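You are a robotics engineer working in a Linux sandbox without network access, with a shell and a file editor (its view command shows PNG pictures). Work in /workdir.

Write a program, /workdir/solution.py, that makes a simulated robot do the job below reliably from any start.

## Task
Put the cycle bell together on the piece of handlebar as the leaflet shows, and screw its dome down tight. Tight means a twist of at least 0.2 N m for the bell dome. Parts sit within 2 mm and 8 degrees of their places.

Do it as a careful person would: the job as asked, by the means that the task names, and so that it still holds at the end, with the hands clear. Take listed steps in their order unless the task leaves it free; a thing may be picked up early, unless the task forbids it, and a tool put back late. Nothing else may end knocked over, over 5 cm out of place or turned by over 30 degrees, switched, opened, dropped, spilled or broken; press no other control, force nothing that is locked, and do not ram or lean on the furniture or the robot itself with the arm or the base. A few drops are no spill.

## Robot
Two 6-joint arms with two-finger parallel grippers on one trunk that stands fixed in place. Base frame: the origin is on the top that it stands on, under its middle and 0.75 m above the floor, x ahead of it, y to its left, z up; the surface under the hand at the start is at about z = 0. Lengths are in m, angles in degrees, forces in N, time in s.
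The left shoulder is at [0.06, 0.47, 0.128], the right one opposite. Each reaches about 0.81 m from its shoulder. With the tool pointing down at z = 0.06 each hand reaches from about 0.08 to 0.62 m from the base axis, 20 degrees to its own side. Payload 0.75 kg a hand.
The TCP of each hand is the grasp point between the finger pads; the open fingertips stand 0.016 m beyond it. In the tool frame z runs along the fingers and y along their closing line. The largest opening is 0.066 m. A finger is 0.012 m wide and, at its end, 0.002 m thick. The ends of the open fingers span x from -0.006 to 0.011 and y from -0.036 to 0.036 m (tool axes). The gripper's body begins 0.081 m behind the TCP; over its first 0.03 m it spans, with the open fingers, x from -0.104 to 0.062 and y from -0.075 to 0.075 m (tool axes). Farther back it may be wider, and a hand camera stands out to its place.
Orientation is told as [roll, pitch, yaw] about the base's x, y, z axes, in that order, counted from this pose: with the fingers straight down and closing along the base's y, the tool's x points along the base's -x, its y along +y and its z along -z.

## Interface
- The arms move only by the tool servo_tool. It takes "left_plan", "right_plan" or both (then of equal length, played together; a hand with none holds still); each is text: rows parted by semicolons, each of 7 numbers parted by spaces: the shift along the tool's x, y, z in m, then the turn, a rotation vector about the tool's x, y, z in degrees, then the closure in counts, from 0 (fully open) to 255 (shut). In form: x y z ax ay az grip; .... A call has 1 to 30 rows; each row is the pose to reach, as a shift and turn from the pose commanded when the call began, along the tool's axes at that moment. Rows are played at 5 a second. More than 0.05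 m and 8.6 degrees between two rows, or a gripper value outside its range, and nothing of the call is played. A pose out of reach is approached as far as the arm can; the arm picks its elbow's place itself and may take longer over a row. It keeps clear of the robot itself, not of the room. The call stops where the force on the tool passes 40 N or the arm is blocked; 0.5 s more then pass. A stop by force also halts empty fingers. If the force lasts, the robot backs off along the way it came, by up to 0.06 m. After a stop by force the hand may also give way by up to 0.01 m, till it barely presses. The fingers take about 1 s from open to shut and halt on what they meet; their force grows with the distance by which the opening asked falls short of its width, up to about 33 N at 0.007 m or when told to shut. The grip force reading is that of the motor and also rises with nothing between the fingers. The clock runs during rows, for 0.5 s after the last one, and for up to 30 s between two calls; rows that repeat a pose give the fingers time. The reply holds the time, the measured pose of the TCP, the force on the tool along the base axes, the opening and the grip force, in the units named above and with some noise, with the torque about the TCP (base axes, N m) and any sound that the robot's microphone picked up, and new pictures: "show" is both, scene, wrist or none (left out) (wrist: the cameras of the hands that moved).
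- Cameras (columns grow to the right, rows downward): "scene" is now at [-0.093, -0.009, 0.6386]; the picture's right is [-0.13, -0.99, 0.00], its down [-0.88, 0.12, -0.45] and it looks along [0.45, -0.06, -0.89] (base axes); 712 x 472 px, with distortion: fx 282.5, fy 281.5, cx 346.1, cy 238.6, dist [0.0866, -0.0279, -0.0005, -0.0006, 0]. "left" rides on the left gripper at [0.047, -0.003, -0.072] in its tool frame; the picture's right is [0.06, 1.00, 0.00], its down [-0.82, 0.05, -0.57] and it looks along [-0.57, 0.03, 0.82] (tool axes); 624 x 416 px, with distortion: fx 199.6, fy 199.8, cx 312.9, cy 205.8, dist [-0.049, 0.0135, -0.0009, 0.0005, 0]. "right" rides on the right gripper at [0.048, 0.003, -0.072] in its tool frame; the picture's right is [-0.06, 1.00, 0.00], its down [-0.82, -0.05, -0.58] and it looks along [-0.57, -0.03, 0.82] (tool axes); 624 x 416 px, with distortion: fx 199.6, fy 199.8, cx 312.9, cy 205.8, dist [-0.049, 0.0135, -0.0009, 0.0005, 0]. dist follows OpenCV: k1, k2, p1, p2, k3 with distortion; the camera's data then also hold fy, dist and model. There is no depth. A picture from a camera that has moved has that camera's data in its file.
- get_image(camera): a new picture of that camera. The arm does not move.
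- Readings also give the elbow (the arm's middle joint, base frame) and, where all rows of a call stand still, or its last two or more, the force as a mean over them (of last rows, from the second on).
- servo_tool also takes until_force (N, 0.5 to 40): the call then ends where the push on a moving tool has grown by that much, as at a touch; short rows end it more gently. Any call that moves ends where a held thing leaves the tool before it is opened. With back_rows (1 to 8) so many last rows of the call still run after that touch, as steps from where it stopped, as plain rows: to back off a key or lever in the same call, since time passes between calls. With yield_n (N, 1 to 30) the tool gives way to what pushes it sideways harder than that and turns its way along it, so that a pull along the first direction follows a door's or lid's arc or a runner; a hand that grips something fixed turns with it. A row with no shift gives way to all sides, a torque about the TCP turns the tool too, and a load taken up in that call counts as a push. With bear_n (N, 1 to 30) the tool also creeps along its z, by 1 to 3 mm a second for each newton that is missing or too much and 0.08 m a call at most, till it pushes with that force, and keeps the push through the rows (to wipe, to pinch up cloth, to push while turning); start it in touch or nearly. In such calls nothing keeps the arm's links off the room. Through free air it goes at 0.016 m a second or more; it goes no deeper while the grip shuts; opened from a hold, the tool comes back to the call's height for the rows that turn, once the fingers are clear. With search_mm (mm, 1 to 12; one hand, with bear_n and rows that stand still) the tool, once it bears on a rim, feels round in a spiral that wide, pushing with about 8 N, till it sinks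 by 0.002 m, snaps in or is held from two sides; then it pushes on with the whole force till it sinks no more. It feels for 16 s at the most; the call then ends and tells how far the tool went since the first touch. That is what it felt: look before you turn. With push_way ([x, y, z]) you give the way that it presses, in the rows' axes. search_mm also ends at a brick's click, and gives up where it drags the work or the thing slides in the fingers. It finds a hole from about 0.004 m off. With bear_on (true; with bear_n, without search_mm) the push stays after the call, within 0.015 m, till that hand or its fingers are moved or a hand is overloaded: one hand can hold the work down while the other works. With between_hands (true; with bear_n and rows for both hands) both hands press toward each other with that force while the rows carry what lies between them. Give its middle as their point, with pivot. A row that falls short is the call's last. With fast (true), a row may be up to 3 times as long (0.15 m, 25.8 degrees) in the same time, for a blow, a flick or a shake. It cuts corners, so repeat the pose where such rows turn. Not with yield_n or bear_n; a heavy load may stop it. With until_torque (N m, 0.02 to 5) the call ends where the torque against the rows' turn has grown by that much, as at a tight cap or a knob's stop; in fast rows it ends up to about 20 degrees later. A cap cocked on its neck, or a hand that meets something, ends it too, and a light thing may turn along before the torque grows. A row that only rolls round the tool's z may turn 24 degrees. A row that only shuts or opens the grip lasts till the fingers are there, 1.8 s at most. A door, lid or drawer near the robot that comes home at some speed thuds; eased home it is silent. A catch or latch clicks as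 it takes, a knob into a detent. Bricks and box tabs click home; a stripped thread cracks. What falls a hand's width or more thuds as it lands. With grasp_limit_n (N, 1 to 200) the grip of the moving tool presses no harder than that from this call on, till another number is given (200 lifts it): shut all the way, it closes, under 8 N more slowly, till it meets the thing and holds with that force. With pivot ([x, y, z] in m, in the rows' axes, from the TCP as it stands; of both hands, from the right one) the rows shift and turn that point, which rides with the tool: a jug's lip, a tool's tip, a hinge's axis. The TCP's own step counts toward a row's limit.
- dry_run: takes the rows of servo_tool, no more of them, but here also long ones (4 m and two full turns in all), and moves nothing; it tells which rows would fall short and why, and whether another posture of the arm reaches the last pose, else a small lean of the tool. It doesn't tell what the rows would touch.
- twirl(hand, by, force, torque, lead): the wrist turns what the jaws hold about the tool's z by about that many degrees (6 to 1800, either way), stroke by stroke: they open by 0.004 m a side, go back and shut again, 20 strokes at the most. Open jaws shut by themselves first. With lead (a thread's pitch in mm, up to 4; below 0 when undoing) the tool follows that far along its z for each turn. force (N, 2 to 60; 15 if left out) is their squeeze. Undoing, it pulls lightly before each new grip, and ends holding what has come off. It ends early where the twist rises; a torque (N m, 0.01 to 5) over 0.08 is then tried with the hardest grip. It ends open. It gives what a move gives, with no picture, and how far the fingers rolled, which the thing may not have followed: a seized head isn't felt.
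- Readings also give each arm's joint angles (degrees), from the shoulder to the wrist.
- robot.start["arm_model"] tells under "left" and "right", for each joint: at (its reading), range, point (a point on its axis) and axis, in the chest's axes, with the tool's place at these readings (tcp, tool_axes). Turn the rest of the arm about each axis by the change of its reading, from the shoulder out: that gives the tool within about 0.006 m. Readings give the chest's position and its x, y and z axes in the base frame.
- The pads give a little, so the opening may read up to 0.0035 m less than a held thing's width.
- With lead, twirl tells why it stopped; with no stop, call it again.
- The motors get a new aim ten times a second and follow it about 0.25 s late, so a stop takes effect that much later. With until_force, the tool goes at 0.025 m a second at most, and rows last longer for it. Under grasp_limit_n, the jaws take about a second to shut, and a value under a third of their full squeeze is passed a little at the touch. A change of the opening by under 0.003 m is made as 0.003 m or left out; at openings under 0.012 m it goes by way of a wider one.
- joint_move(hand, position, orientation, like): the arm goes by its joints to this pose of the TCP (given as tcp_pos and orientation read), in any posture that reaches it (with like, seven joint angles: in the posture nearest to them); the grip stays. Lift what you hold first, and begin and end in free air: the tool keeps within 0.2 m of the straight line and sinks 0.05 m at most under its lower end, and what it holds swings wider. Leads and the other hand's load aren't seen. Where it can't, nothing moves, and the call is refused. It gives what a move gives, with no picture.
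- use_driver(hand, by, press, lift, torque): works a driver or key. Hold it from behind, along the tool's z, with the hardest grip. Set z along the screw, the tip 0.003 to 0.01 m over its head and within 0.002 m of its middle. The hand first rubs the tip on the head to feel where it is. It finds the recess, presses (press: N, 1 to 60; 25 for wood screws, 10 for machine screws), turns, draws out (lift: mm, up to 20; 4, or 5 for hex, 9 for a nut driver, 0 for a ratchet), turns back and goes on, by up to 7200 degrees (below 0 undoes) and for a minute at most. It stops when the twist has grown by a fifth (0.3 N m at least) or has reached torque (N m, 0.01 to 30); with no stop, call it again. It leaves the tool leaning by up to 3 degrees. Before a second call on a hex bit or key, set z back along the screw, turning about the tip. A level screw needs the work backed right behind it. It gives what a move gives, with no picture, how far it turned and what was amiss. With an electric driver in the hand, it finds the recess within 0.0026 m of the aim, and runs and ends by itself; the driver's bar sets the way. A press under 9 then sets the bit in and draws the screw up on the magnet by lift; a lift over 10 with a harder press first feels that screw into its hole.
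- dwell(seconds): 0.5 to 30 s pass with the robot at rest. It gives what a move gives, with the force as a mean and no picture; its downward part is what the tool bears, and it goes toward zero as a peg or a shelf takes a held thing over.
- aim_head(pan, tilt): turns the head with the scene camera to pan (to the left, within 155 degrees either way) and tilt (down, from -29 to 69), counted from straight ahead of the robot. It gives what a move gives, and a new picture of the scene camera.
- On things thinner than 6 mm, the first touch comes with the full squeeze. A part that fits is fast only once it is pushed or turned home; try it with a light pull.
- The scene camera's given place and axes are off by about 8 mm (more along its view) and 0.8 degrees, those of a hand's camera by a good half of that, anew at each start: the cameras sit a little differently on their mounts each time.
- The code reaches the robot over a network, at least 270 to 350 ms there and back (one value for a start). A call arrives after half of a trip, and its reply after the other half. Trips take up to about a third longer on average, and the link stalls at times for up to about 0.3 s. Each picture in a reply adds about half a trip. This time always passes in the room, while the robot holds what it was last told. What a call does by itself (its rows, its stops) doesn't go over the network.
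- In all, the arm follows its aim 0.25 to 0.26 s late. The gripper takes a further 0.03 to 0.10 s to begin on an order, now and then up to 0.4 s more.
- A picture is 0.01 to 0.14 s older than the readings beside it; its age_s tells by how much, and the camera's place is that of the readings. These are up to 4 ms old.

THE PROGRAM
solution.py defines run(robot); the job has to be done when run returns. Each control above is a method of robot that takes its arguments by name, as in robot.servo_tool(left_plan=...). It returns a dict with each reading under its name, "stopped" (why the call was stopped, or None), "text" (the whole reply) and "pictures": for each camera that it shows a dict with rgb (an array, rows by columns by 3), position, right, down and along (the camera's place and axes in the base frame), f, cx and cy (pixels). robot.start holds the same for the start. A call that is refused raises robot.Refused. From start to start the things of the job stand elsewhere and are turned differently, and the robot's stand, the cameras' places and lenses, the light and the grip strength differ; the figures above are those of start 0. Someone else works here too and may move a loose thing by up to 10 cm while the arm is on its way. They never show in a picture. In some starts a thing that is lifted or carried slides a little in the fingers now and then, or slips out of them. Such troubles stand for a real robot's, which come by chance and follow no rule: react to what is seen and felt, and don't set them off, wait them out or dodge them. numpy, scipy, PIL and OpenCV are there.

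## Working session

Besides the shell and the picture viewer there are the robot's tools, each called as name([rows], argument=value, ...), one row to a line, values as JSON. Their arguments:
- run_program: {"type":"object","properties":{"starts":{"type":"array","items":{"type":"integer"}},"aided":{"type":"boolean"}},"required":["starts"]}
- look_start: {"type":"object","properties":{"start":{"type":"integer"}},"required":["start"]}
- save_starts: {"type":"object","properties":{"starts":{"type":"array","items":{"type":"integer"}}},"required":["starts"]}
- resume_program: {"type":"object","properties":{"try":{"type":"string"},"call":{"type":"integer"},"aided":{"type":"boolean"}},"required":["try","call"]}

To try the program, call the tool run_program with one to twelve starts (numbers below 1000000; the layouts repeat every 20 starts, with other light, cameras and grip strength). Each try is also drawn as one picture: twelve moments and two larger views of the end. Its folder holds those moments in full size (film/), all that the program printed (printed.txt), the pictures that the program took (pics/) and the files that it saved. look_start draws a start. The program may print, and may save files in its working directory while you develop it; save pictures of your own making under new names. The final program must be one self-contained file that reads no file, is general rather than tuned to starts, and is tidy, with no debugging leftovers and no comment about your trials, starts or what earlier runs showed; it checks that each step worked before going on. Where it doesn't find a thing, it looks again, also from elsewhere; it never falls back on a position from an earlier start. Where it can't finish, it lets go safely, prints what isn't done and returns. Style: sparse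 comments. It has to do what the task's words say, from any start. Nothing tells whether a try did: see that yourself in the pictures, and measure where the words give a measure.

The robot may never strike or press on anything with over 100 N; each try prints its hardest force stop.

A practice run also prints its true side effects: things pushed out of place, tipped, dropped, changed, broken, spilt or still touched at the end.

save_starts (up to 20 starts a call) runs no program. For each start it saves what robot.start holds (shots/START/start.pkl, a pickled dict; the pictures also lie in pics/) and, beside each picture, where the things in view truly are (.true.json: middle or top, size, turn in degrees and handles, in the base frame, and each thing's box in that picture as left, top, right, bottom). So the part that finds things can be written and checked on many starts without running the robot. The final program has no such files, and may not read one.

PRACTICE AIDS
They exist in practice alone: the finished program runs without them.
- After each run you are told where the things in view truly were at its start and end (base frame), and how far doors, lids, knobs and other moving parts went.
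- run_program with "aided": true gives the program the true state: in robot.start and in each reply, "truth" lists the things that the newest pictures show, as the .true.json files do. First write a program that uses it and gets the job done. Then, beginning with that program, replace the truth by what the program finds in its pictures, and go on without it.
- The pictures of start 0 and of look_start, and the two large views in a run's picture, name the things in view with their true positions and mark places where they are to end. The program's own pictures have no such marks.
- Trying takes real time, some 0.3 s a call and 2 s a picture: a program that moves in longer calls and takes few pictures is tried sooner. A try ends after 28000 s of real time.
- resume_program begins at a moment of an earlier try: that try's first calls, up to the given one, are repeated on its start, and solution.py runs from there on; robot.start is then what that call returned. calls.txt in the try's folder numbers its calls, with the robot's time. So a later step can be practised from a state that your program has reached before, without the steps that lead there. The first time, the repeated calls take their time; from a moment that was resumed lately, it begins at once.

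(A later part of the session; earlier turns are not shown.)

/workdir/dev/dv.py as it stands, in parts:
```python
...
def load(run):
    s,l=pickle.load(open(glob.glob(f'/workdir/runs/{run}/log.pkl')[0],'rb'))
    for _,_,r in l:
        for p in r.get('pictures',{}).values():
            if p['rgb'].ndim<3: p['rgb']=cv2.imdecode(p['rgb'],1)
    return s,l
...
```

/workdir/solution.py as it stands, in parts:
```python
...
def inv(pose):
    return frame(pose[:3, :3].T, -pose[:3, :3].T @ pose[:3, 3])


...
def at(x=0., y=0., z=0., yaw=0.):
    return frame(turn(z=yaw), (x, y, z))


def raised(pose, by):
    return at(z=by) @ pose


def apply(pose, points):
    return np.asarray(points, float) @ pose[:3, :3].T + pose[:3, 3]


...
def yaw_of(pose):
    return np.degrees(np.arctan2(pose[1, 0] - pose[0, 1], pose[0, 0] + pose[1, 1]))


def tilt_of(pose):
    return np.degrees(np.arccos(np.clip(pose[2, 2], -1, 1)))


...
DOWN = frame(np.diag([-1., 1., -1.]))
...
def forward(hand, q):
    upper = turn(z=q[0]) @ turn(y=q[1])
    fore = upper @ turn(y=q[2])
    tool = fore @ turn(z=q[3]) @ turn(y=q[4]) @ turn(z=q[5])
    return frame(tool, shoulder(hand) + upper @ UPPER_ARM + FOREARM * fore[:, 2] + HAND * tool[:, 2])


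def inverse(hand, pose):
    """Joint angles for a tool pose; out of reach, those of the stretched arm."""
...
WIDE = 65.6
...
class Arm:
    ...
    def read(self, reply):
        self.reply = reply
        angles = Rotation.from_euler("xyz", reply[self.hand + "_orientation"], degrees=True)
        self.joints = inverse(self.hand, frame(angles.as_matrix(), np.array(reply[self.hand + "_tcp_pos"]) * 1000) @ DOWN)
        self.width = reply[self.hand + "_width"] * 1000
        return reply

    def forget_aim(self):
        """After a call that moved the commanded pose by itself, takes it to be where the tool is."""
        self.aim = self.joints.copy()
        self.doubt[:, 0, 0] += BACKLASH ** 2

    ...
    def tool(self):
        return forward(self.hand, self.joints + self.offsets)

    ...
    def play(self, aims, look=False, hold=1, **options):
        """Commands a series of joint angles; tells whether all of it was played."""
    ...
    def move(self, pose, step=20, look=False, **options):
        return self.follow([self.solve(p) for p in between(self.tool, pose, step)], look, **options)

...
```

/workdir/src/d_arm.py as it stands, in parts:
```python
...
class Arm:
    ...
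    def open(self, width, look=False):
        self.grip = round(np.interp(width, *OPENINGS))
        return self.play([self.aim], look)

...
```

```bash
cd /workdir && cat src/c_vision.py src/d_arm.py
```

```text
# ---------------------------------------------------------------- fitting shapes to pictures

Fit = namedtuple("Fit", "pose quality seen information")


class Picture:
    """A picture with its lens, the camera's pose, and what is known to block the view."""

    def __init__(self, data):
        self.rgb = np.asarray(data["rgb"], np.float32)
        self.focal = np.array([data["f"], data.get("fy", data["f"])])
        self.centre = np.array([data["cx"], data["cy"]])
        self.dist = np.array(data.get("dist", np.zeros(5)), float)
        u, _, vt = np.linalg.svd(np.array([data["right"], data["down"], data["along"]]).T)
        self.camera = frame(u @ vt, np.array(data["position"]) * 1000)
        self.blocked = np.zeros(self.rgb.shape[:2], bool)

    def project(self, points):
        """Pixels of points given in the camera's frame."""
        z = np.maximum(points[..., 2], 1e-3)
        x, y = points[..., 0] / z, points[..., 1] / z
        k1, k2, p1, p2, k3 = self.dist
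        r = np.minimum(x * x + y * y, 4)
        g = 1 + r * (k1 + r * (k2 + r * k3))
        bent = [x * g + 2 * p1 * x * y + p2 * (r + 2 * x * x), y * g + p1 * (r + 2 * y * y) + 2 * p2 * x * y]
        return np.stack(bent, -1) * self.focal + self.centre

    def pixels(self, points):
        return self.project(apply(inv(self.camera), points))

    def rays(self, pixels):
        matrix = np.array([[self.focal[0], 0, self.centre[0]], [0, self.focal[1], self.centre[1]], [0, 0, 1]])
        flat = cv2.undistortPoints(np.asarray(pixels, float).reshape(-1, 1, 2), matrix, self.dist)[:, 0]
        return np.c_[flat, np.ones(len(flat))] @ self.camera[:3, :3].T

    def ground(self, pixels, z=0.):
        rays, eye = self.rays(pixels), self.camera[:3, 3]
        return eye + rays * ((z - eye[2]) / np.minimum(rays[:, 2:], -1e-3))

    def shows(self, points):
        local = apply(inv(self.camera), points)
        pixels = self.project(local)
        ok = (local[:, 2] > 15) & (abs(local[:, :2]) < 2 * local[:, 2:]).all(1)
        ok &= (pixels > 4).all(1) & (pixels < np.array(self.blocked.shape[::-1]) - 5).all(1)
        ok[ok] = ~self.blocked[tuple(np.round(pixels[ok, ::-1]).astype(int).T)]
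        return ok

    def block_fingers(self, mount, width):
        mask = np.zeros(self.blocked.shape, np.uint8)
        for side in (-1, 1):
            edge = self.project(apply(inv(mount), finger_corners(width, side)[[0, 1, 2, 3, 4, 5, 7]]))
            far = self.centre[0] + side * 900
            rest = [[edge[-1, 0], 900], [far, 900], [far, edge[0, 1] - 25], edge[0] + [side * 60, -8]]
            cv2.fillPoly(mask, [np.round(np.r_[edge, rest]).astype(np.int32)], 1)
        self.blocked = cv2.dilate(mask, cv2.getStructuringElement(cv2.MORPH_ELLIPSE, (5, 5))) > 0

    def outline(self, shape, pose, others=()):
        """The visible edge samples of a shape: indices, pixels and outward normals."""
        eye = self.camera[:3, 3]
        i, along, across = shape.visible(apply(inv(pose), eye))
        points = apply(pose, shape.points[i])
        ok = self.shows(points)
        for other, place in others:
            ok[ok] = ~other.hides(apply(inv(place), eye), apply(inv(place), points[ok]), shrink=-1.)
        i = i[ok]
        pixels, ahead, beside = [self.pixels(apply(pose, shape.points[i] + .1 * d)) for d in (0, along[ok], across[ok])]
        normals = unit(ahead - pixels)[:, ::-1] * [1, -1]
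        return i, pixels, normals * np.sign((normals * (beside - pixels)).sum(1))[:, None]

    def contrast(self, shape, i, pixels, normals, reach):
        """Each sample's edge strength at offsets along its normal."""
        offsets = np.arange(-reach - 1.5, reach + 1.6, .5)
        grid = pixels[:, None] + offsets[:, None] * normals[:, None]
        along = (normals[:, ::-1] * [-.8, .8])[:, None]
        colours = sum(cv2.remap(self.rgb, (grid + k * along).astype(np.float32), None, cv2.INTER_CUBIC,
                                borderMode=cv2.BORDER_REPLICATE) for k in (-1, 0, 1)) / 3
        v = (colours * shape.cue[i, None]).sum(2)
        step = (v[:, :-4] + v[:, 1:-3] - v[:, 3:-1] - v[:, 4:]) / 2
        return offsets[2:-2], np.where(shape.signed[i, None] > 0, step, abs(step))

    def match(self, shape, pose, reach, others=()):
        """Edges found near those of a shape: indices, pixels, normals and weights (0 where none is found)."""
        i, pixels, normals = self.outline(shape, pose, others)
        if not len(i):
            return i, pixels, normals, np.zeros(0)
        offsets, step = self.contrast(shape, i, pixels, normals, reach)
        inner = step[:, 1:-1]
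        peak = (inner >= step[:, :-2]) & (inner > step[:, 2:]) & (inner > 4)
        best = np.where(peak, np.sqrt(abs(inner)) / (1 + (offsets[1:-1] / reach) ** 2), 0).argmax(1)
        rows = np.arange(len(i))
        a, b, c = [step[rows, best + k] for k in range(3)]
        shift = (offsets[best + 1] + .25 * (a - c) / np.minimum(a - 2 * b + c, -1e-6)) * peak[rows, best]
        return i, pixels + shift[:, None] * normals, normals, shape.weight[i] * b * b / (b * b + 100) * peak[rows, best]

    def best_shift(self, shape, pose, reach, others=()):
        """The shift in pixels at which a shape's outline agrees best with the picture, and how well."""
        i, pixels, normals = self.outline(shape, pose, others)
        if len(i) < 12:
            return np.zeros(2), 0.
        offsets, step = self.contrast(shape, i, pixels, normals, int(reach * 1.5))
        shifts = np.mgrid[-reach:reach + 1, -reach:reach + 1].reshape(2, -1).T
        k = np.clip(np.round((shifts @ normals.T - offsets[0]) * 2).astype(int), 0, len(offsets) - 1)
        score = np.tanh(step / 15)[np.arange(len(i)), k] @ shape.weight[i] / shape.weight[i].sum()
        return shifts[score.argmax()], score.max()

    def slid(self, pose, shift, height):
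        """The pose moved level so that its picture moves by shift."""
        point = pose[:3, 3] + [0, 0, height]
        return frame(None, self.ground(self.pixels(point) + shift, point[2])[0] - point) @ pose

    def fit(self, shape, guess, sigma, reaches=(4, 3, 2, 2), others=(), start=None):
        """The pose that fits the edges best, given a guess with the spread sigma along its own axes."""
        x = np.zeros(6) if start is None else untwist(inv(guess) @ start)
        prior = np.diag(1 / np.asarray(sigma, float) ** 2)
        for reach in reaches:
            i, pixels, normals, weights = self.match(shape, guess @ twist(x), reach, others)
            if np.count_nonzero(weights) < 8:
                return Fit(guess, 0., 0., np.zeros((6, 6)))

            def misses(v):
                return ((self.pixels(apply(guess @ twist(v), shape.points[i])) - pixels) * normals).sum(1)

            slopes = np.array([(misses(x + .01 * e) - misses(x)) / .01 for e in np.eye(6)]).T
            for _ in range(3):
                miss = misses(x)
                weighted = slopes.T * weights / (1 + (5 * miss / reach) ** 2)
                x = x - np.linalg.solve(weighted @ slopes + prior, weighted @ miss + prior @ x)
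        seen = shape.weight[i].sum()
        return Fit(guess @ twist(x), weights @ (abs(misses(x)) < .8) / seen, seen, weighted @ slopes)


# ---------------------------------------------------------------- arms

OPENINGS = [0, 9.9, 18.9, 34.9, 49.9, 65.6], [255, 220, 180, 120, 60, 0]
WIDE = 65.6
# How far each joint trails its command, at first guess.
BACKLASH = np.array([.16, .7, .3, .12, .2, .18])


class Trouble(Exception):
    pass


def nominal_mount(hand):
    x = np.array([.06 * SIDE[hand], .9982, 0])
    z = np.array([-.574, .0345 * SIDE[hand], .8182])
    z = unit(z - x * (x @ z))
    return frame(np.array([x, np.cross(z, x), z]).T, [47.5, -2.8 * SIDE[hand], -72])


def between(a, b, step, angle=7.):
    """Evenly spaced poses on the straight way from a (left out) to b."""
    move = untwist(inv(a) @ b)
    n = int(max(1, np.ceil(np.linalg.norm(move[:3]) / step), np.ceil(np.linalg.norm(move[3:]) / angle)))
    return [a @ twist(move * (k + 1) / n) for k in range(n)]


class Arm:
    """One arm, moved in true poses: it allows for joint offsets and friction, and knows its camera's mount."""

    def __init__(self, robot, hand):
        self.robot, self.hand = robot, hand
        self.mount = nominal_mount(hand)
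        self.offsets = np.zeros(6)
        self.stand, self.sightings = None, []
        self.grip = 0
        self.lead = np.c_[np.zeros(6), BACKLASH]
        self.doubt = np.array([np.diag([1, (b / 2) ** 2]) for b in BACKLASH])
        self.read(robot.start)
        self.forget_aim()

    def read(self, reply):
        self.reply = reply
        angles = Rotation.from_euler("xyz", reply[self.hand + "_orientation"], degrees=True)
        self.joints = inverse(self.hand, frame(angles.as_matrix(), np.array(reply[self.hand + "_tcp_pos"]) * 1000) @ DOWN)
        self.width = reply[self.hand + "_width"] * 1000
        return reply

    def forget_aim(self):
        """After a call that moved the commanded pose by itself, takes it to be where the tool is."""
        self.aim = self.joints.copy()
        self.doubt[:, 0, 0] += BACKLASH ** 2

    @property
    def tool(self):
        return forward(self.hand, self.joints + self.offsets)

    def solve(self, pose):
        return inverse(self.hand, pose) - self.offsets

    def play(self, aims, look=False, hold=1, **options):
        """Commands a series of joint angles; tells whether all of it was played."""
        poses = [forward(self.hand, self.aim)]
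        for aim in aims:
            poses += between(poses[-1], forward(self.hand, aim), 45, 8)
        poses += poses[-1:] * hold
        while len(poses) > 1:
            rows = [untwist(inv(poses[0]) @ pose) for pose in poses[1:21]]
            poses = poses[len(rows):]
            plan = ";".join("%.6f %.6f %.6f %.4f %.4f %.4f %d" % (*row[:3] / 1000, *row[3:], self.grip) for row in rows)
            show = "wrist" if look and len(poses) == 1 else "none"
            reply = self.read(self.robot.servo_tool(**{self.hand + "_plan": plan}, show=show, **options))
            if reply["stopped"] or any("out of reach" in key for key in reply):
                self.forget_aim()
                return False
        self.aim = np.array(aims[-1])
        return True

    def follow(self, path, look=False, **options):
        """Goes through a series of joint angles, leading each joint by its backlash."""
        before = q = self.joints
        lead, run, aims = self.aim - q, np.zeros(6), []
        for target in path:
            step, q = target - q, target
            run = np.where(step * run < 0, step, run + step)
            edge = self.lead[:, 0] + np.sign(run) * self.lead[:, 1] * np.where(abs(run) < .3, .85, 1)
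            lead = lead + (edge - lead) * np.clip(abs(step) / .04, 0, 1) * (np.sign(run) * (edge - lead) > 0)
            aims.append(q + lead)
        done = self.play(aims, look, **options)
        if done:
            self.learn_backlash(run, self.joints - before)
        return done

    def learn_backlash(self, asked, moved):
        """A Kalman filter for each joint on the middle and the half width of its dead band."""
        for j in range(6):
            self.doubt[j] += np.diag([.0003, .0001]) * (1 + abs(moved[1:3]).sum())
            way = np.array([1, np.sign(asked[j])])
            miss = self.aim[j] - self.joints[j] - way @ self.lead[j]
            if abs(asked[j]) > 1 or moved[j] * way[1] > .1 or miss * way[1] > 0:
                gain = self.doubt[j] @ way / (way @ self.doubt[j] @ way + .15 ** 2)
                self.lead[j] += gain * miss
                self.doubt[j] -= np.outer(gain, way @ self.doubt[j])
        self.lead[:, 1] = np.clip(self.lead[:, 1], BACKLASH / 4, BACKLASH * 2)

    def move(self, pose, step=20, look=False, **options):
        return self.follow([self.solve(p) for p in between(self.tool, pose, step)], look, **options)

    def open(self, width, look=False):
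        self.grip = round(np.interp(width, *OPENINGS))
        return self.play([self.aim], look)

    def picture(self):
        """The hand camera's picture from where the arm stands now."""
        if self.hand not in self.reply.get("pictures", {}):
            self.reply = {**self.reply, "pictures": self.robot.get_image(camera=self.hand)["pictures"]}
        picture = Picture(self.reply["pictures"][self.hand])
        picture.camera = self.tool @ self.mount
        picture.block_fingers(self.mount, self.width)
        return picture

    def calibrate_mount(self):
        """Finds how the camera sits on the hand from its view of the fingers at three openings."""
        information, pull = np.diag(1 / np.array([3, 3, 4, .45, .45, .45]) ** 2), np.zeros(6)
        nominal = nominal_mount(self.hand)
        # The fingers are fitted in the camera's frame, so that their pose errs as the mount does.
        for width in (14, 36, WIDE):
            self.open(width, look=True)
            picture = self.picture()
            picture.camera, picture.blocked = np.eye(4), picture.blocked & False
            fingers = finger_shape(self.width).moved(inv(nominal))
            guess = twist(np.linalg.solve(information, pull))
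            if not pull.any():
                guess = at(*picture.best_shift(fingers, guess, 22)[0] * .35)
            fit = picture.fit(fingers, np.eye(4), [3, 3, 4, .45, .45, .45], (10, 8, 6, 4, 3, 2, 2), start=guess)
            if fit.quality > .4:
                information += fit.information
                pull += fit.information @ untwist(fit.pose)
        if not pull.any():
            raise Trouble("the %s camera does not show its fingers" % self.hand)
        self.mount = nominal @ inv(twist(np.linalg.solve(information, pull)))

    def learn(self, picture, fit):
        """Refits the joint offsets and the stand's place to all sightings of the stand."""
        spread = np.linalg.inv(fit.information + np.eye(6) * 1e-3) + np.diag([.4, .4, .4, .1, .1, .1]) ** 2
        self.sightings.append((self.joints, self.mount @ inv(picture.camera) @ fit.pose, np.linalg.cholesky(np.linalg.inv(spread)).T))

        def misses(x):
            stand = inv(at(x[6], x[7], 0, x[8]))
            return np.concatenate([x[:6] / 1.5] + [weight @ untwist(stand @ forward(self.hand, q + x[:6]) @ seen)
                                                   for q, seen, weight in self.sightings])

        x = least_squares(misses, np.r_[self.offsets, fit.pose[:2, 3], yaw_of(fit.pose)], loss="soft_l1", f_scale=2).x
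        self.offsets, self.stand = x[:6], at(x[6], x[7], 0, x[8])
```

```bash
cd /workdir && cat dev/hook.py dev/dv.py dev/exp3.py
```

```text
# DEV
import pickle as _pk, time as _time, traceback as _tb
np.set_printoptions(precision=2,suppress=True,linewidth=220)
_LOG=[];_NOTES=[]
def note(*a):
    _NOTES.append('[%d] '%len(_LOG)+' '.join(('%.2f'%x if isinstance(x,float) else str(x)) for x in a))
class _Rec:
    def __init__(s,r): s._r=r; s.start=r.start; s.Refused=r.Refused
    def __getattr__(s,n):
        def f(**k):
            try: r=getattr(s._r,n)(**k)
            except s.Refused as e:
                note('REFUSED',n,e); raise
            _LOG.append((n,k,{**r,'pictures':{c:{**p,'rgb':cv2.imencode('.png',np.asarray(p['rgb'],np.uint8))[1]} for c,p in r.get('pictures',{}).items()}}))
            if r.get('stopped'): note('STOPPED',r['stopped'])
            for key in r:
                if 'sound' in key or 'reach' in key: note('REPLY',key,r[key])
            return r
        return f
_run=run
def run(robot):
    t=_time.process_time()
    try: _run(_Rec(robot))
    except Exception: _NOTES.append(_tb.format_exc()); print('CRASH',_tb.format_exc()[-600:])
    finally:
        print('calls',len(_LOG),'pics',sum(len(x[2]['pictures']) for x in _LOG),'t',_LOG[-1][2].get('t') if _LOG else 0,'cpu %.0f'%(_time.process_time()-t))
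        open('notes.txt','w').write('\n'.join(_NOTES)+'\n'); _pk.dump((robot.start,_LOG),open('log.pkl','wb'))
import sys,glob,pickle,json
sys.path.insert(0,'/workdir/dev')
for f in sorted(glob.glob('/workdir/src/*.py')): exec(compile(open(f).read(),f,'exec'),globals())
from util import sheet,crop,views,grid
np.set_printoptions(precision=2,suppress=True,linewidth=220)
def note(*a): print(*[('%.2f'%x if isinstance(x,float) else x) for x in a])
def load(run):
    s,l=pickle.load(open(glob.glob(f'/workdir/runs/{run}/log.pkl')[0],'rb'))
    for _,_,r in l:
        for p in r.get('pictures',{}).values():
            if p['rgb'].ndim<3: p['rgb']=cv2.imdecode(p['rgb'],1)
    return s,l
def draw(pic,items,centre,w=120,h=100,s=4,label=None,reach=None):
    u=pic.pixels(np.array(centre,float)).astype(int); x0=int(np.clip(u[0]-w//2,0,pic.rgb.shape[1]-w)); y0=int(np.clip(u[1]-h//2,0,pic.rgb.shape[0]-h))
    im=crop(np.clip(pic.rgb,0,255).astype('uint8'),x0,y0,w,h,s,label,1.15)
    for (shape,pose),col in zip(items,((0,255,0),(255,255,0),(0,255,255),(255,0,255))*3):
        for p in pic.outline(shape,pose)[1]: cv2.circle(im,tuple(np.round((p-[x0,y0]+.5)*s*8-4).astype(int).tolist()),5,col,-1,cv2.LINE_AA,3)
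        if reach:
            m=pic.match(shape,pose,reach)
            for p in m[1][m[3]>0]: cv2.circle(im,tuple(np.round((p-[x0,y0]+.5)*s*8-4).astype(int).tolist()),5,(255,0,255),-1,cv2.LINE_AA,3)
    return im
def read_tool(r,h): return frame(Rotation.from_euler('xyz',r[h+'_orientation'],degrees=True).as_matrix(),np.array(r[h+'_tcp_pos'])*1000)@DOWN
NAMES={'red thumb lever':'lever','cream gear wheel':'gear','blue gear bridge':'bridge','bell striker':'striker','bell dome':'dome','striker rest':'rest','bell leaflet':'leaflet'}
def truth(k):
    out={}
    for c in ('left','right','scene'):
        for t in json.load(open(f'/workdir/shots/{k%20}/pics/000_{c}.true.json'))['things']:
            if t['name'] in NAMES: out[NAMES[t['name']]]=(np.array(t['centre'])*1000,t['yaw'])
    return out
def truth_of(robot,name):
    for t in robot.start['truth']:
        if t['name']==name: return np.array(t['centre'])*1000,t['yaw']
def grasp_of(part,yaw,lean=0):
    return at(0,0,part.depth,yaw)@frame(turn(y=lean))@DOWN@frame(None,-TIP)
def sight(arm,learn=True,others=()):
    pic=arm.picture(); g=arm.stand
    if len(arm.sightings)<3:
        s,sc=pic.best_shift(STAND,g,30); g2=pic.slid(g,s,20)
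        f=pic.fit(STAND,g,[15,15,10,4,4,4],(10,8,6,4,3,2,2),start=g2)
    else: f=pic.fit(STAND,g,[1,1,1,.3,.3,.3],(4,3,2,2),others)
    note('  sight',untwist(inv(g)@f.pose),f.quality,f.seen)
    if learn: arm.learn(pic,f)
    return f.pose
def travel(arm,T,h=125):
    a=arm.tool; up=lambda P:raised(P,max(0,h-P[2,3]))
    qa,qb=arm.solve(up(a)),arm.solve(up(T)); n=int(max(abs(qb-qa).max()/7,gap(a,T)/30))+1
    arm.follow([arm.solve(p) for p in between(a,up(a),20)]+list(np.linspace(qa,qb,n+1)[1:])+[arm.solve(p) for p in between(up(T),T,20)],look=True)
def locate(arm,part,W,R):
    pic=arm.picture(); s,sc=pic.best_shift(part.shape,W,R); 
    f=pic.fit(part.shape,W,[R/2,R/2,1,.3,.3,8 if part.period else .01],(5,4,3,2,2),start=pic.slid(W,s,5))
    note('  locate',part.name,untwist(inv(W)@f.pose),'sc',sc,'q',f.quality,f.seen,'z',f.pose[2,3])
    return at(*f.pose[:3,3],yaw_of(f.pose))
def inhand(arm,part,held,sg=(1,1,.7,1.5,1.5,3)):
    W=arm.tool@held; sg=np.array(sg,float); sg[5]*=1 if part.period else .001
    f=arm.picture().fit(part.shape,W,sg,(4,3,2,2))
    note('  held',untwist(inv(W)@f.pose),f.quality,f.seen)
    return inv(arm.tool)@f.pose
def do(arm,part,W,pick_yaw,place_yaw,off=(0,0)):
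    note('=====',part.name)
    G=grasp_of(part,pick_yaw)
    arm.open(min(WIDE,part.width+16))
    travel(arm,raised(W@G,45)); W=locate(arm,part,W,20)
    for h,step in ((20,10),(6,4),(0,1.5),(0,.5),(0,.5)):
        arm.move(raised(W@G,h),step,look=h>0)
        if h>0: W=locate(arm,part,W,4)
        e=untwist(inv(G)@inv(W)@arm.tool); note('  at',h,e)
        if h==0 and np.abs(e[:3]).max()<1: break
    held=inv(arm.tool)@W
    arm.open(0); note('  width',arm.width,arm.reply[arm.hand+'_finger_force'])
    held[1,3]=0
    arm.move(raised(arm.tool,30),10,look=True); held=inhand(arm,part,held); note('  width',arm.width,'tip in part',apply(inv(held),TIP))
    goal=part.goal if part.period else part.goal@at(yaw=place_yaw-pick_yaw)
    if part.period==180 and place_yaw!=pick_yaw: goal=goal@at(yaw=180)
    goal=at(*off)@goal
    travel(arm,raised(arm.stand@goal@inv(held),part.entry+(18 if part is STRIKER else 25)),135)
    for h,step in ((8,3),(4,.7),(3,.4),(3,.3),(3,.3),(3,.3),(3,.3)):
        held=inhand(arm,part,held,(.5,.5,.3,.5,.5,1)); S=sight(arm,False,[(part.shape,arm.tool@held)])
        e=untwist(inv(S@goal)@arm.tool@held); e[:3]=(inv(S)@arm.tool@held-goal)[:3,3]; note('  over',e,'above pin',e[2]-part.entry)
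        if h==3 and np.hypot(*e[:2])<.5 and e[2]-part.entry<5: break
        arm.move(raised(S@goal@inv(held),part.entry+h),step,look=True)
    def state(tag):
        hh=inhand(arm,part,held,(.5,.5,.5,1.5,1.5,3)); S=sight(arm,False,[(part.shape,arm.tool@held)]); e=untwist(inv(S@goal)@arm.tool@hh); e[:3]=(inv(S)@arm.tool@hh-goal)[:3,3]
        note(' ',tag,e,'F',arm.reply[arm.hand+'_wrist_force']); return e
    lead=arm.lead.copy()
    arm.move(raised(S@goal@inv(held),part.entry-5),.6,look=True); state('entered')
    if part is DOME:
        arm.lead=lead
        r=arm.read(arm.robot.servo_tool(**{arm.hand+'_plan':';'.join(['0 0 0 0 0 0 255']*10)},bear_n=4,show='wrist')); state('borne')
        for k in range(4):
            r=arm.read(arm.robot.twirl(hand=arm.hand,by=720,force=20,torque=.3,lead=.7)); note(r['text'].split('\n')[-8:],r['stopped']); state('twirled')
            if r['stopped']: break
        arm.forget_aim(); arm.grip=0
    else:
        arm.move(raised(S@goal@inv(held),-2),2,look=True); state('down')
        arm.lead=lead
        arm.open(part.width+5,look=True); note('  width',arm.width)
    arm.move(raised(arm.tool,40),4,look=True)
    S=sight(arm,False); f=arm.picture().fit(part.shape,S@goal,[1,1,3,2,2,8 if part.period else .01],(6,4,3,2,2)); note('  RESULT',(inv(S)@f.pose)[:3,3],untwist(inv(S@goal)@f.pose)[3:],f.quality)
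def run(robot):
    arm=Arm(robot,'right'); o=Arm(robot,'left'); o.move(at(280,380,250)@DOWN,40)
    arm.calibrate_mount(); st=(275,30); arm.stand=at(*st)
    for yaw,z in ((0,130),(70,110),(-60,110),(0,110)):
        arm.move(at(st[0],st[1],z,yaw)@DOWN,35,look=True); sight(arm)
    def W(n):
        c,y=truth_of(robot,n); return at(c[0],c[1],0,y)
    do(arm,LEVER,W('red thumb lever')@at(0,5,0,84.4),0,0)
    do(arm,GEAR,at(*W('cream gear wheel')[:2,3]),90,90)
    do(arm,BRIDGE,W('blue gear bridge'),90,90)
    do(arm,STRIKER,W('bell striker'),0,0)
    do(arm,DOME,at(*W('bell dome')[:2,3]),90,0)
    note(arm.lead.T)
```

```bash
cd /workdir && cat dev/exp4.py dev/util.py && cat runs/009_start18/notes.txt | cut -c1-200 | tail -60 && cat runs/010_start18/notes.txt | cut -c1-220 | head -60; ls runs/010_start18 runs/010_start18/film; python3 -c "
import json
print(json.dumps(json.load(open('shots/18/pics/000_scene.true.json'))['things'])[:3500])"
```

```text
import os
def run(robot):
    note(os.getcwd(),os.path.exists('/workdir/runs/009_start18/log.pkl'))
    arm=Arm(robot,'right'); arm.grip=255
    def st(tag,r):
        d=[(t['centre'],t['foot_top_z'],t['yaw'],t['tilt']) for t in r.get('truth',[]) if 'dome' in t['name']]
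        note(tag,r['t'],r['right_tcp_pos'],r['right_orientation'],'q6',r['right_joint angles'][6],'F',r['right_wrist_force'],'T',r['right_wrist_torque'],r['right_width'],r['right_finger_force'],r['stopped'],d)
    def rows(plan,**k):
        return arm.read(robot.servo_tool(right_plan=';'.join(' '.join(map(str,p)) for p in plan),**k))
    st('start',robot.start)
    for s in range(8):
        st('open',rows([(0,0,0,0,0,0,0)]))
        back=-150-arm.joints[5]; n=int(abs(back)/22)+1
        for half in (0,1): st('back',rows([(0,0,0,0,0,back/2*(i+1)/n,0) for i in range(n)],pivot=[.0033,0,0]))
        st('shut',rows([(0,0,0,0,0,0,255)],grasp_limit_n=20))
        for k in range(4):
            r=rows([(0,0,0,0,0,7.5*(i+1),255) for i in range(10)],pivot=[.0033,0,0],until_torque=.25,show='wrist' if k==3 else 'none'); st('turn',r)
            if r['stopped']: break
        if r['stopped']:
            note(r['text'])
            for k in range(14):
                r=rows([(0,0,0,0,0,.5,255)]*2,pivot=[.0033,0,0],show='wrist' if k%4==0 else 'none'); st('more',r)
            break
import numpy as np,cv2,pickle,glob,sys
def sheet(ims,cols,path='/tmp/m.png',rgb=True):
    ims=list(ims)
    h=max(i.shape[0] for i in ims);w=max(i.shape[1] for i in ims)
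    ims=[np.pad(i,((0,h-i.shape[0]),(0,w-i.shape[1]),(0,0))) for i in ims]
    while len(ims)%cols: ims.append(ims[0]*0)
    m=np.vstack([np.hstack(ims[i:i+cols]) for i in range(0,len(ims),cols)])
    cv2.imwrite(path,m[...,::-1] if rgb else m)
def crop(im,x0,y0,w,h,s=3,label=None,gain=1):
    o=cv2.resize(np.ascontiguousarray(im[y0:y0+h,x0:x0+w]),None,fx=s,fy=s,interpolation=cv2.INTER_CUBIC)
    if gain!=1: o=np.clip(255*(o/255.)**(1/gain),0,255).astype('uint8')
    if label is not None: cv2.putText(o,str(label),(4,20),0,.7,(0,255,0),2)
    return o
def views(run,h):
    s,l=pickle.load(open(f'/workdir/runs/{run}/log.pkl','rb'))
    return [r for _,_,r in l if h in r.get('pictures',{})]
def grid(o,x0,y0,s,step=20):
    o=o.copy()
    for x in range(-(-x0//step)*step,x0+o.shape[1]//s,step):
        X=int((x-x0+.5)*s); cv2.line(o,(X,0),(X,8),(0,255,255),1); cv2.putText(o,str(x),(X-12,20),0,.4,(0,255,255),1)
        for y in range(-(-y0//step)*step,y0+o.shape[0]//s,step): cv2.circle(o,(X,int((y-y0+.5)*s)),1,(0,255,255),-1)
    for y in range(-(-y0//step)*step,y0+o.shape[0]//s,step):
        Y=int((y-y0+.5)*s); cv2.putText(o,str(y),(0,Y+4),0,.4,(0,255,255),1)
    return o
[77]   sight [ 0.17  0.4   0.06  0.08 -0.11 -0.01] 0.77 189.07
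[77]   entered [ 0.26 -0.32 25.85 -0.21  0.15 -0.15] F [-1.5, -0.6, -2.4]
[78]   held [-0.11  0.01  0.19 -0.03  0.12  0.02] 0.38 152.40
[78]   sight [-0.36  0.6   0.   -0.   -0.11 -0.  ] 0.74 161.92
[78]   down [ 0.3   0.72  4.22 -0.02 -0.47  0.28] F [0.4, 2.1, 13.0]
[79]   width 16.50
[80]   sight [ 0.03  0.73 -0.02  0.13 -0.07  0.02] 0.75 242.39
[80]   RESULT [-0.07 -0.21 48.47] [ 0.46  0.79 -0.17] 0.62
[80] ===== dome
[82]   locate dome [-1.5  -0.06 -0.9   0.04 -0.01  0.  ] sc 0.90 q 0.68 120.00 z -0.90
[83]   locate dome [-0.03 -0.16  1.21  0.01 -0.01 -0.  ] sc 0.89 q 0.75 120.00 z 0.31
[83]   at 20 [  1.28  -0.79 -18.08   0.11  -0.03   0.2 ]
[84]   locate dome [-0.25 -0.06  0.64 -0.01 -0.01  0.  ] sc 0.85 q 0.76 117.00 z 0.95
[84]   at 6 [ 0.58 -0.02 -3.81  0.11 -0.13  0.19]
[85]   at 0 [0.5  0.28 1.19 0.1  0.07 0.19]
[86]   at 0 [-1.02  0.18 -2.99  0.11 -0.53  0.09]
[87]   at 0 [-0.3  -0.31 -0.01 -0.   -0.03 -0.01]
[88]   width 58.20 32.60
[89]   held [ 0.05 -0.03 -0.14 -0.56 -0.2   0.  ] 0.52 98.00
[89]   width 58.20 tip in part [-0.03  0.29  5.15]
[91]   held [-0.08  0.21  0.79  0.09  0.06  0.  ] 0.81 96.00
[91]   sight [ 0.13 -0.09 -0.25 -0.06 -0.01  0.03] 0.78 173.29
[91]   over [ 0.83  2.18 42.23  0.12  0.82  0.27] above pin 34.23
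[92]   held [ 0.    0.18  0.08 -0.08  0.03 -0.  ] 0.94 96.00
[92]   sight [ 0.2  -0.06 -0.24 -0.04  0.02  0.12] 0.78 149.90
[92]   over [-0.71 -0.4   5.96 -0.33 -0.37 -0.31] above pin -2.04
[93]   held [ 0.    0.1  -0.27 -0.16  0.01 -0.  ] 0.93 97.00
[93]   sight [-0.2   0.19 -0.09 -0.02  0.03  0.03] 0.80 150.89
[93]   over [-0.98 -0.68  8.44 -0.38 -0.57  0.77] above pin 0.44
[94]   held [-0.01  0.02 -0.07 -0.11  0.03 -0.  ] 0.93 97.00
[94]   sight [ 0.08 -0.04 -0.12 -0.01  0.02  0.03] 0.79 150.20
[94]   over [-1.04 -0.86  7.08 -0.3  -0.15  0.39] above pin -0.92
[95]   held [-0.04 -0.05  0.02 -0.11  0.01 -0.  ] 0.86 96.00
[95]   sight [ 0.28  0.33 -0.07 -0.01  0.02  0.03] 0.77 152.67
[95]   over [-0.43 -1.39 11.84 -0.   -0.35 -0.12] above pin 3.84
[96]   held [ 0.05  0.04 -0.01 -0.13  0.05 -0.  ] 0.91 96.00
[96]   sight [-0.06 -0.15 -0.26 -0.02  0.02  0.04] 0.77 152.78
[96]   over [-1.08  0.66 12.   -0.33  0.22 -0.12] above pin 4.00
[97]   held [-0.02  0.01 -0.01 -0.1   0.01 -0.  ] 0.93 96.00
[97]   sight [ 0.04  0.06 -0.12 -0.02  0.04  0.04] 0.79 150.69
[97]   over [-1.04 -0.57  7.67 -0.32 -0.07  0.28] above pin -0.33
[99]   held [ 0.06 -0.11 -0.17 -0.94  0.   -0.  ] 0.95 96.00
[99]   sight [-0.17  0.06 -0.15 -0.04  0.03  0.05] 0.76 150.89
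[99]   entered [-0.54 -0.01  4.61 -0.97  0.04  0.27] F [-1.5, -4.8, 7.2]
[100]   held [ 0.06 -0.11 -0.17 -0.83 -0.07 -0.  ] 0.94 96.00
[100]   sight [-0.27  0.07 -0.05 -0.02  0.05  0.05] 0.78 150.89
[100]   borne [-0.49  0.01  4.6  -0.94 -0.05  0.27] F [-4.6, -10.6, 2.6]
[101] ['right_finger_force: 0.0', 'right_joint angles: [66.9, 41.9, 0.0, 53.0, 0.0, 84.5, 136.8]', 'right_elbow: [0.1561, -0.2451, 0.312]', 'chest position: [-0.0, 0.0001, 0.128]', 'chest axes: [[1.0,
[102]   held [ 0.12 -0.24 -0.08  0.05  0.26 -0.  ] 0.18 108.00
[102]   sight [-0.39 -0.15 -0.18 -0.02 -0.01  0.  ] 0.70 93.68
[102]   twirled [ -1.03   3.28  11.38  -0.52   0.86 -67.19] F [-0.7, 0.0, 0.3]
[103] STOPPED the grip shut on nothing
[103] ['right_joint angles: [66.7, 40.8, 0.0, 52.5, 0.7, 84.6, 171.6]', 'right_elbow: [0.155, -0.249, 0.316]', 'chest position: [-0.0, 0.0001, 0.128]', 'chest axes: [[1.0, 0.0, 0.0001], [0.0, 1.0, 0.0
[104]   held [-0.01  0.18 -0.1  -0.34  0.18  0.  ] 0.15 78.00
[104]   sight [-1.   -1.48 -1.51 -0.1  -0.06  0.05] 0.46 106.78
[104]   twirled [   2.29    7.16   26.13   -2.26    2.66 -102.32] F [-1.4, -0.8, 6.5]
[105]   sight [-0.99 -0.04 -0.16 -0.01  0.    0.01] 0.46 344.48
[105]   RESULT [ 0.48  0.29 55.22] [0.94 0.38 0.  ] 0.80
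[105] [[-0.05 -0.59 -0.06  0.14 -0.13 -0.15]
 [ 0.13  0.99  0.11  0.08  0.08  0.19]]
[0] /workdir/runs/010_start18 True
[0] start 265.40 [0.2766, 0.0317, 0.0797] [0.8, -1.2, -2.4] q6 69.40 F [-1.8, -4.9, 8.1] T [-0.22, 0.03, -0.01] 0.06 31.50 None [([0.275, 0.03, 0.07], [0.055, 0.084], 71.0, 0)]
[1] open 266.80 [0.277, 0.0318, 0.0764] [0.5, -1.1, -2.4] q6 69.40 F [-2.0, -5.4, -1.1] T [-0.06, 0.04, -0.02] 0.07 0.10 None [([0.275, 0.03, 0.07], [0.055, 0.084], 71.0, 0)]
[2] back 269.70 [0.273, 0.0347, 0.0758] [-1.2, -0.3, 106.6] q6 -39.20 F [-0.1, 1.0, 2.1] T [-0.13, -0.01, -0.01] 0.07 0.00 None [([0.275, 0.03, 0.07], [0.055, 0.084], 71.0, 0)]
[3] back 272.60 [0.2702, 0.0306, 0.0641] [0.6, 0.4, -143.6] q6 -148.80 F [0.5, 2.5, -0.4] T [0.06, 0.02, -0.02] 0.07 0.10 None [([0.275, 0.03, 0.07], [0.055, 0.084], 71.0, 0)]
[4] shut 273.90 [0.2713, 0.0297, 0.0641] [0.8, 0.4, -143.1] q6 -149.40 F [0.7, -0.6, -0.3] T [0.09, -0.08, 0.01] 0.06 19.20 None [([0.275, 0.03, 0.07], [0.055, 0.085], 71.0, 0)]
[5] turn 276.80 [0.2707, 0.034, 0.0633] [-0.7, 0.8, 142.6] q6 -74.80 F [0.8, -1.2, -6.7] T [0.14, 0.09, 0.07] 0.06 17.60 None [([0.275, 0.03, 0.07], [0.055, 0.084], -3.0, 0)]
[6] STOPPED stopped in row 9 (right hand): the torque grew by the amount asked; the commanded pose is now the measured one
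[6] turn 279.30 [0.2741, 0.0298, 0.0624] [-0.5, 1.1, 92.3] q6 -25.00 F [-1.1, -3.4, 0.4] T [-0.09, -0.1, -0.06] 0.06 17.10 stopped in row 9 (right hand): the torque grew by the amount asked; the commanded pose is now the
[6] t: 279.3
left_tcp_pos: [0.2775, 0.3817, 0.25]
left_orientation: [-1.2, -0.5, 0.0]
left_wrist_force: [0.2, -0.6, 0.5]
left_wrist_torque: [0.01, 0.01, -0.02]
left_width: 0.066
left_finger_force: 0.0
left_joint angles: [21.4, -24.0, 0.0, 109.5, 0.9, 93.6, 21.3]
left_elbow: [-0.003, 0.4951, 0.426]
right_tcp_pos: [0.2741, 0.0298, 0.0624]
right_orientation: [-0.5, 1.1, 92.3]
right_wrist_force: [-1.1, -3.4, 0.4]
right_wrist_torque: [-0.09, -0.1, -0.06]
right_width: 0.0556
right_finger_force: 17.1
right_joint angles: [67.2, 43.5, 0.0, 54.7, -1.0, 82.6, -25.0]
right_elbow: [0.1572, -0.24, 0.3048]
right joints allow a turn about the tool's z of: [200.0, -150.0]
chest position: [-0.0, 0.0001, 0.128]
chest axes: [[1.0, 0.0, 0.0], [0.0, 1.0, 0.0], [0.0, 0.0, 1.0]]
head pan, tilt: [-34.3, 63.3]
stopped in row 9 (right hand): the torque grew by the amount asked; the commanded pose is now the measured one
[7] more 280.60 [0.2741, 0.0298, 0.0624] [-0.5, 1.1, 92.3] q6 -25.10 F [0.5, 0.2, 2.7] T [-0.09, 0.02, -0.04] 0.06 17.30 None [([0.275, 0.03, 0.07], [0.055, 0.084], -61.0, 0)]
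[8] more 282.10 [0.2741, 0.0299, 0.0624] [-0.5, 1.0, 92.1] q6 -24.80 F [0.7, 0.5, 3.1] T [-0.14, 0.05, 0.07] 0.06 17.40 None [([0.275, 0.03, 0.07], [0.055, 0.084], -62.0, 0)]
[9] more 283.30 [0.274, 0.0299, 0.0623] [-0.6, 1.0, 91.2] q6 -24.00 F [0.8, -0.2, 1.8] T [-0.13, 0.02, 0.05] 0.06 17.00 None [([0.275, 0.03, 0.07], [0.055, 0.084], -62.0, 0)]
[10] more 285.10 [0.274, 0.0299, 0.0623] [-0.6, 1.0, 90.9] q6 -23.70 F [-0.1, -0.1, 2.9] T [-0.14, 0.02, 0.04] 0.06 20.00 None [([0.275, 0.03, 0.07], [0.055, 0.084], -63.0, 0)]
[11] more 286.40 [0.274, 0.0299, 0.0623] [-0.6, 1.0, 90.6] q6 -23.30 F [0.8, 0.3, 3.1] T [-0.16, 0.05, 0.09] 0.06 19.80 None [([0.275, 0.03, 0.07], [0.055, 0.084], -63.0, 0)]
[12] more 287.90 [0.274, 0.0299, 0.0623] [-0.6, 1.0, 90.1] q6 -22.90 F [1.5, 0.0, 2.5] T [-0.13, 0.11, 0.11] 0.06 18.70 None [([0.275, 0.03, 0.07], [0.055, 0.084], -63.0, 0)]
[13] more 289.20 [0.274, 0.0299, 0.0623] [-0.6, 0.9, 89.8] q6 -22.60 F [2.0, -0.3, 2.6] T [-0.15, 0.18, 0.19] 0.06 19.50 None [([0.275, 0.03, 0.07], [0.055, 0.084], -64.0, 0)]
[14] more 290.50 [0.274, 0.0299, 0.0623] [-0.6, 0.9, 89.7] q6 -22.50 F [-1.3, -5.7, 0.6] T [-0.02, 0.06, 0.19] 0.06 20.30 None [([0.275, 0.03, 0.07], [0.055, 0.084], -64.0, 0)]
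[15] more 291.80 [0.274, 0.0299, 0.0623] [-0.6, 0.9, 89.4] q6 -22.10 F [-2.1, -5.0, 0.2] T [-0.01, 0.07, 0.26] 0.06 19.20 None [([0.275, 0.03, 0.07], [0.055, 0.084], -64.0, 0)]
[16] more 293.20 [0.274, 0.0299, 0.0623] [-0.6, 1.0, 89.2] q6 -21.90 F [-1.0, -4.8, 0.3] T [-0.02, 0.07, 0.33] 0.06 20.10 None [([0.275, 0.03, 0.07], [0.055, 0.084], -64.0, 0)]
[17] more 294.40 [0.274, 0.0297, 0.0622] [-0.6, 1.0, 88.7] q6 -21.50 F [-2.1, -7.6, 0.6] T [0.01, 0.08, 0.38] 0.06 19.40 None [([0.275, 0.03, 0.07], [0.055, 0.084], -64.0, 0)]
[18] more 295.70 [0.2739, 0.0295, 0.0622] [-0.6, 1.0, 88.4] q6 -21.10 F [-1.2, -8.4, -0.1] T [0.0, 0.13, 0.42] 0.06 19.30 None [([0.275, 0.03, 0.07], [0.055, 0.084], -64.0, 0)]
[19] more 297.00 [0.2739, 0.0294, 0.0622] [-0.6, 1.1, 88.1] q6 -20.80 F [-1.5, -8.0, -0.2] T [0.05, 0.14, 0.44] 0.06 19.40 None [([0.275, 0.03, 0.07], [0.055, 0.084], -64.0, 0)]
[20] more 298.40 [0.274, 0.0293, 0.0623] [-0.6, 1.2, 87.4] q6 -20.20 F [-1.6, -8.4, 0.6] T [0.01, 0.19, 0.5] 0.06 19.50 None [([0.275, 0.03, 0.07], [0.055, 0.084], -65.0, 0)]
runs/010_start18:
calls.txt
film
film.png
log.pkl
notes.txt
pics
printed.txt
solution.py

runs/010_start18/film:
00_0s.png
01_20s.png
02_39s.png
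03_66s.png
04_86s.png
05_105s.png
06_126s.png
07_152s.png
08_181s.png
09_226s.png
10_265s.png
11_299s.png
[{"name": "red thumb lever", "centre": [0.346, -0.049, 0.008], "size": [0.024, 0.044, 0.015], "yaw": 93.0, "tilt": 0, "foot_top_z": [0.0, 0.015], "box": [243, 205, 253, 224]}, {"name": "cream gear wheel", "centre": [0.237, -0.126, 0.005], "size": [0.017, 0.017, 0.01], "yaw": 178.0, "tilt": 0, "foot_top_z": [0.0, 0.01], "box": [294, 227, 302, 235]}, {"name": "blue gear bridge", "centre": [0.214, -0.076, 0.003], "size": [0.031, 0.008, 0.006], "yaw": -42.0, "tilt": 0, "foot_top_z": [0.0, 0.007], "box": [282, 243, 288, 255]}, {"name": "bell striker", "centre": [0.166, 0.066, 0.011], "size": [0.041, 0.011, 0.022], "yaw": 144.0, "tilt": 0, "foot_top_z": [0.0, 0.022], "box": [232, 287, 242, 306]}, {"name": "bell dome", "centre": [0.092, -0.154, 0.015], "size": [0.059, 0.058, 0.029], "yaw": 158.0, "tilt": 0, "foot_top_z": [0.0, 0.029], "box": [327, 257, 353, 283]}, {"name": "striker rest", "centre": [0.235, -0.18, 0.01], "size": [0.05, 0.04, 0.019], "yaw": -90.0, "tilt": 0, "foot_top_z": [0.0, 0.019], "box": [304, 210, 330, 232]}, {"name": "bell leaflet", "centre": [0.499, 0.048, 0.133], "size": [0.42, 0.193, 0.265], "yaw": -95.0, "tilt": 0, "foot_top_z": [0.0, 0.265], "box": [8, 49, 279, 258]}]
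```

View /workdir/start0/pics/000_scene.png

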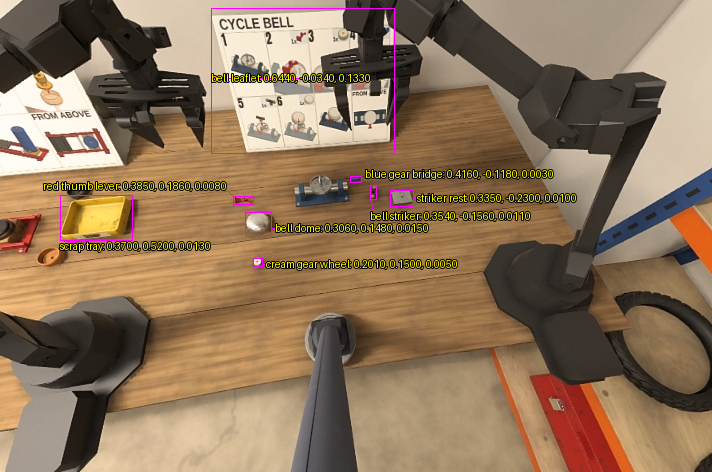

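```bash
cd /workdir && sed -n '1,4p;95,104p' runs/009_start18/calls.txt | cut -c1-160; python3 - <<'E'
exec(open('/workdir/dev/dv.py').read())
s,l=load('009_start18')
for i in range(94,102): print(i+1,l[i][0],{k:str(v)[:50] for k,v in l[i][1].items()},l[i][2]['t'])
E
diff <(cat src/[a-d]_*.py dev/exp3.py dev/hook.py) runs/009_start18/solution.py | head -30; cat runs/010_start18/printed.txt | cut -c1-300
```

```text
1 2.8 s servo_tool
2 4.6 s servo_tool
3 6.3 s servo_tool
4 8.2 s servo_tool
95 252.0 s servo_tool
96 254.5 s servo_tool
97 256.8 s servo_tool
98 260.5 s servo_tool
99 265.4 s servo_tool
100 268.4 s servo_tool
101 338.0 s twirl
102 338.4 s get_image
103 386.1 s twirl
104 386.5 s get_image
95 servo_tool {'right_plan': '-0.000150 0.000339 -0.000651 -0.0775 -0.0459 0.025', 'show': 'wrist'} 252.0
96 servo_tool {'right_plan': '0.000718 -0.000326 0.005998 0.4726 0.4078 -0.2776 ', 'show': 'wrist'} 254.5
97 servo_tool {'right_plan': '-0.000329 -0.000709 0.000989 0.2292 -0.1822 -0.075', 'show': 'wrist'} 256.8
98 servo_tool {'right_plan': '-0.000063 0.000181 -0.001510 -0.1269 -0.0721 0.173', 'show': 'wrist'} 260.5
99 servo_tool {'right_plan': '0.000197 -0.000021 0.001486 0.0596 0.0713 -0.0526 ', 'show': 'wrist'} 265.4
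100 servo_tool {'right_plan': '0 0 0 0 0 0 255;0 0 0 0 0 0 255;0 0 0 0 0 0 255;0 ', 'bear_n': '4', 'show': 'wrist'} 268.4
101 twirl {'hand': 'right', 'by': '720', 'force': '20', 'torque': '0.3', 'lead': '0.7'} 338.0
calls 20 pics 4 t 298.4 cpu 0Traceback (most recent call last):
  File "<stdin>", line 3, in <module>
KeyError: 't'
```

```bash
cd /workdir && cat > dev/hook.py <<'E'


# DEV
import pickle as _pk, time as _time, traceback as _tb
np.set_printoptions(precision=2,suppress=True,linewidth=220)
_LOG=[];_NOTES=[]
def note(*a):
    _NOTES.append('[%d] '%len(_LOG)+' '.join(('%.2f'%x if isinstance(x,float) else str(x)) for x in a))
def _decode(r):
    return {**r,'pictures':{c:{**p,'rgb':cv2.imdecode(p['rgb'],1) if p['rgb'].ndim<3 else p['rgb']} for c,p in r.get('pictures',{}).items()}}
class _Rec:
    def __init__(s,r):
        s._r=r; s.start=r.start; s.Refused=r.Refused; s._old=[]
        if globals().get('RESUME'):
            s.start,l=_pk.load(open('/workdir/runs/%s/log.pkl'%RESUME[0],'rb')); s._old=l[:RESUME[1]]
    def __getattr__(s,n):
        def f(**k):
            if len(_LOG)<len(s._old):
                o=s._old[len(_LOG)]; _LOG.append(o)
                if (n,k)!=o[:2]: note('REPLAY DIFFERS',n,o[0])
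                return _decode(o[2])
            try: r=getattr(s._r,n)(**k)
            except s.Refused as e:
                note('REFUSED',n,e); raise
            _LOG.append((n,k,{**r,'pictures':{c:{**p,'rgb':cv2.imencode('.png',np.asarray(p['rgb'],np.uint8))[1]} for c,p in r.get('pictures',{}).items()}}))
            if r.get('stopped'): note('STOPPED',r['stopped'])
            for key in r:
                if 'sound' in key or 'reach' in key or 'heard' in key: note('REPLY',key,r[key])
            return r
        return f
_run=run
def run(robot):
    t=_time.process_time(); rec=_Rec(robot)
    try: _run(rec)
    except Exception: _NOTES.append(_tb.format_exc()); print('CRASH',_tb.format_exc()[-600:])
    finally:
        print('calls',len(_LOG),'pics',sum(len(x[2]['pictures']) for x in _LOG),'t',max([x[2].get('t',0) for x in _LOG]+[0]),'cpu %.0f'%(_time.process_time()-t))
        open('notes.txt','w').write('\n'.join(_NOTES)+'\n'); _pk.dump((rec.start,_LOG),open('log.pkl','wb'))
E
python3 - <<'E'
s=open('/workdir/dev/exp3.py').read()
a=s.index("        r=arm.read(arm.robot.servo_tool(**{arm.hand+'_plan':';'.join(['0 0 0 0 0 0 255']*10)}")
b=s.index("        arm.forget_aim(); arm.grip=0")
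s=s[:a]+"        screw(arm,S)\n"+s[b:]
s+='''
RESUME=('009_start18',99)
def screw(arm,S):
    def st(tag):
        r=arm.reply
        d=[(t['centre'],t['foot_top_z'],t['yaw'],t['tilt']) for t in r.get('truth',[]) if 'dome' in t['name']]
        T=inv(S)@arm.tool
        note(tag,r['t'],'tip',apply(T,[0,0,15.7]),'tilt',tilt_of(T@DOWN),'q6',arm.joints[5],'F',r['right_wrist_force'],'T',r['right_wrist_torque'][2],arm.width,r['right_finger_force'],d)
    def roll(to,step,bias=0,**k):
        base=arm.joints+arm.lead[:,0]; base=inverse(arm.hand,raised(forward(arm.hand,base),-bias))
        n=int(abs(to-arm.joints[5])/step)+1
        P0=forward(arm.hand,arm.aim)
        qs=[np.r_[base[:5],a] for a in np.linspace(arm.joints[5],to,n+1)]
        arm.play(qs[:1],hold=0)
        for i in range(1,n+1,int(170/step)):
            part=qs[i:i+int(170/step)]
            plan=';'.join('0 0 0 0 0 %.3f %d'%(q[5]-arm.aim[5],arm.grip) for q in part)
            r=arm.read(arm.robot.servo_tool(right_plan=plan,show='wrist' if arm.grip else 'none',**k))
            if r['stopped']: arm.forget_aim(); return False
            arm.aim=part[-1]; st('  rolled')
        return True
    st('start')
    arm.play([arm.joints+arm.lead[:,0]]); st('relaxed')
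    arm.open(WIDE); st('open')
    for s in range(8):
        roll(-150,20)
        for k in range(3):
            T=inv(S)@arm.tool; want=S@at(0,0,61.5,yaw_of(T@DOWN))@DOWN@at(z=-15.7)
            e=want[:3,3]-arm.tool[:3,3]
            if np.hypot(*e[:2])<1 and abs(e[2])<1.5: break
            arm.move(want,.7); st('  align')
        arm.play([arm.joints+arm.lead[:,0]],hold=0)
        arm.grip=255; arm.play([arm.aim],grasp_limit_n=15); st('shut')
        if not roll(150,10,8,until_torque=.2):
            st('stopped')
            for k in range(14):
                r=arm.read(arm.robot.servo_tool(right_plan='0 0 0 0 0 .5 255;0 0 0 0 0 .5 255',show='wrist' if k%4==0 else 'none')); st('more')
            arm.forget_aim(); arm.open(WIDE); break
        arm.play([arm.joints+arm.lead[:,0]],hold=0)
        arm.open(WIDE); st('open')
'''
open('/workdir/dev/exp6.py','w').write(s)
E
cat src/[a-d]_*.py dev/exp6.py dev/hook.py > solution.py
```

```text
(no output)
```

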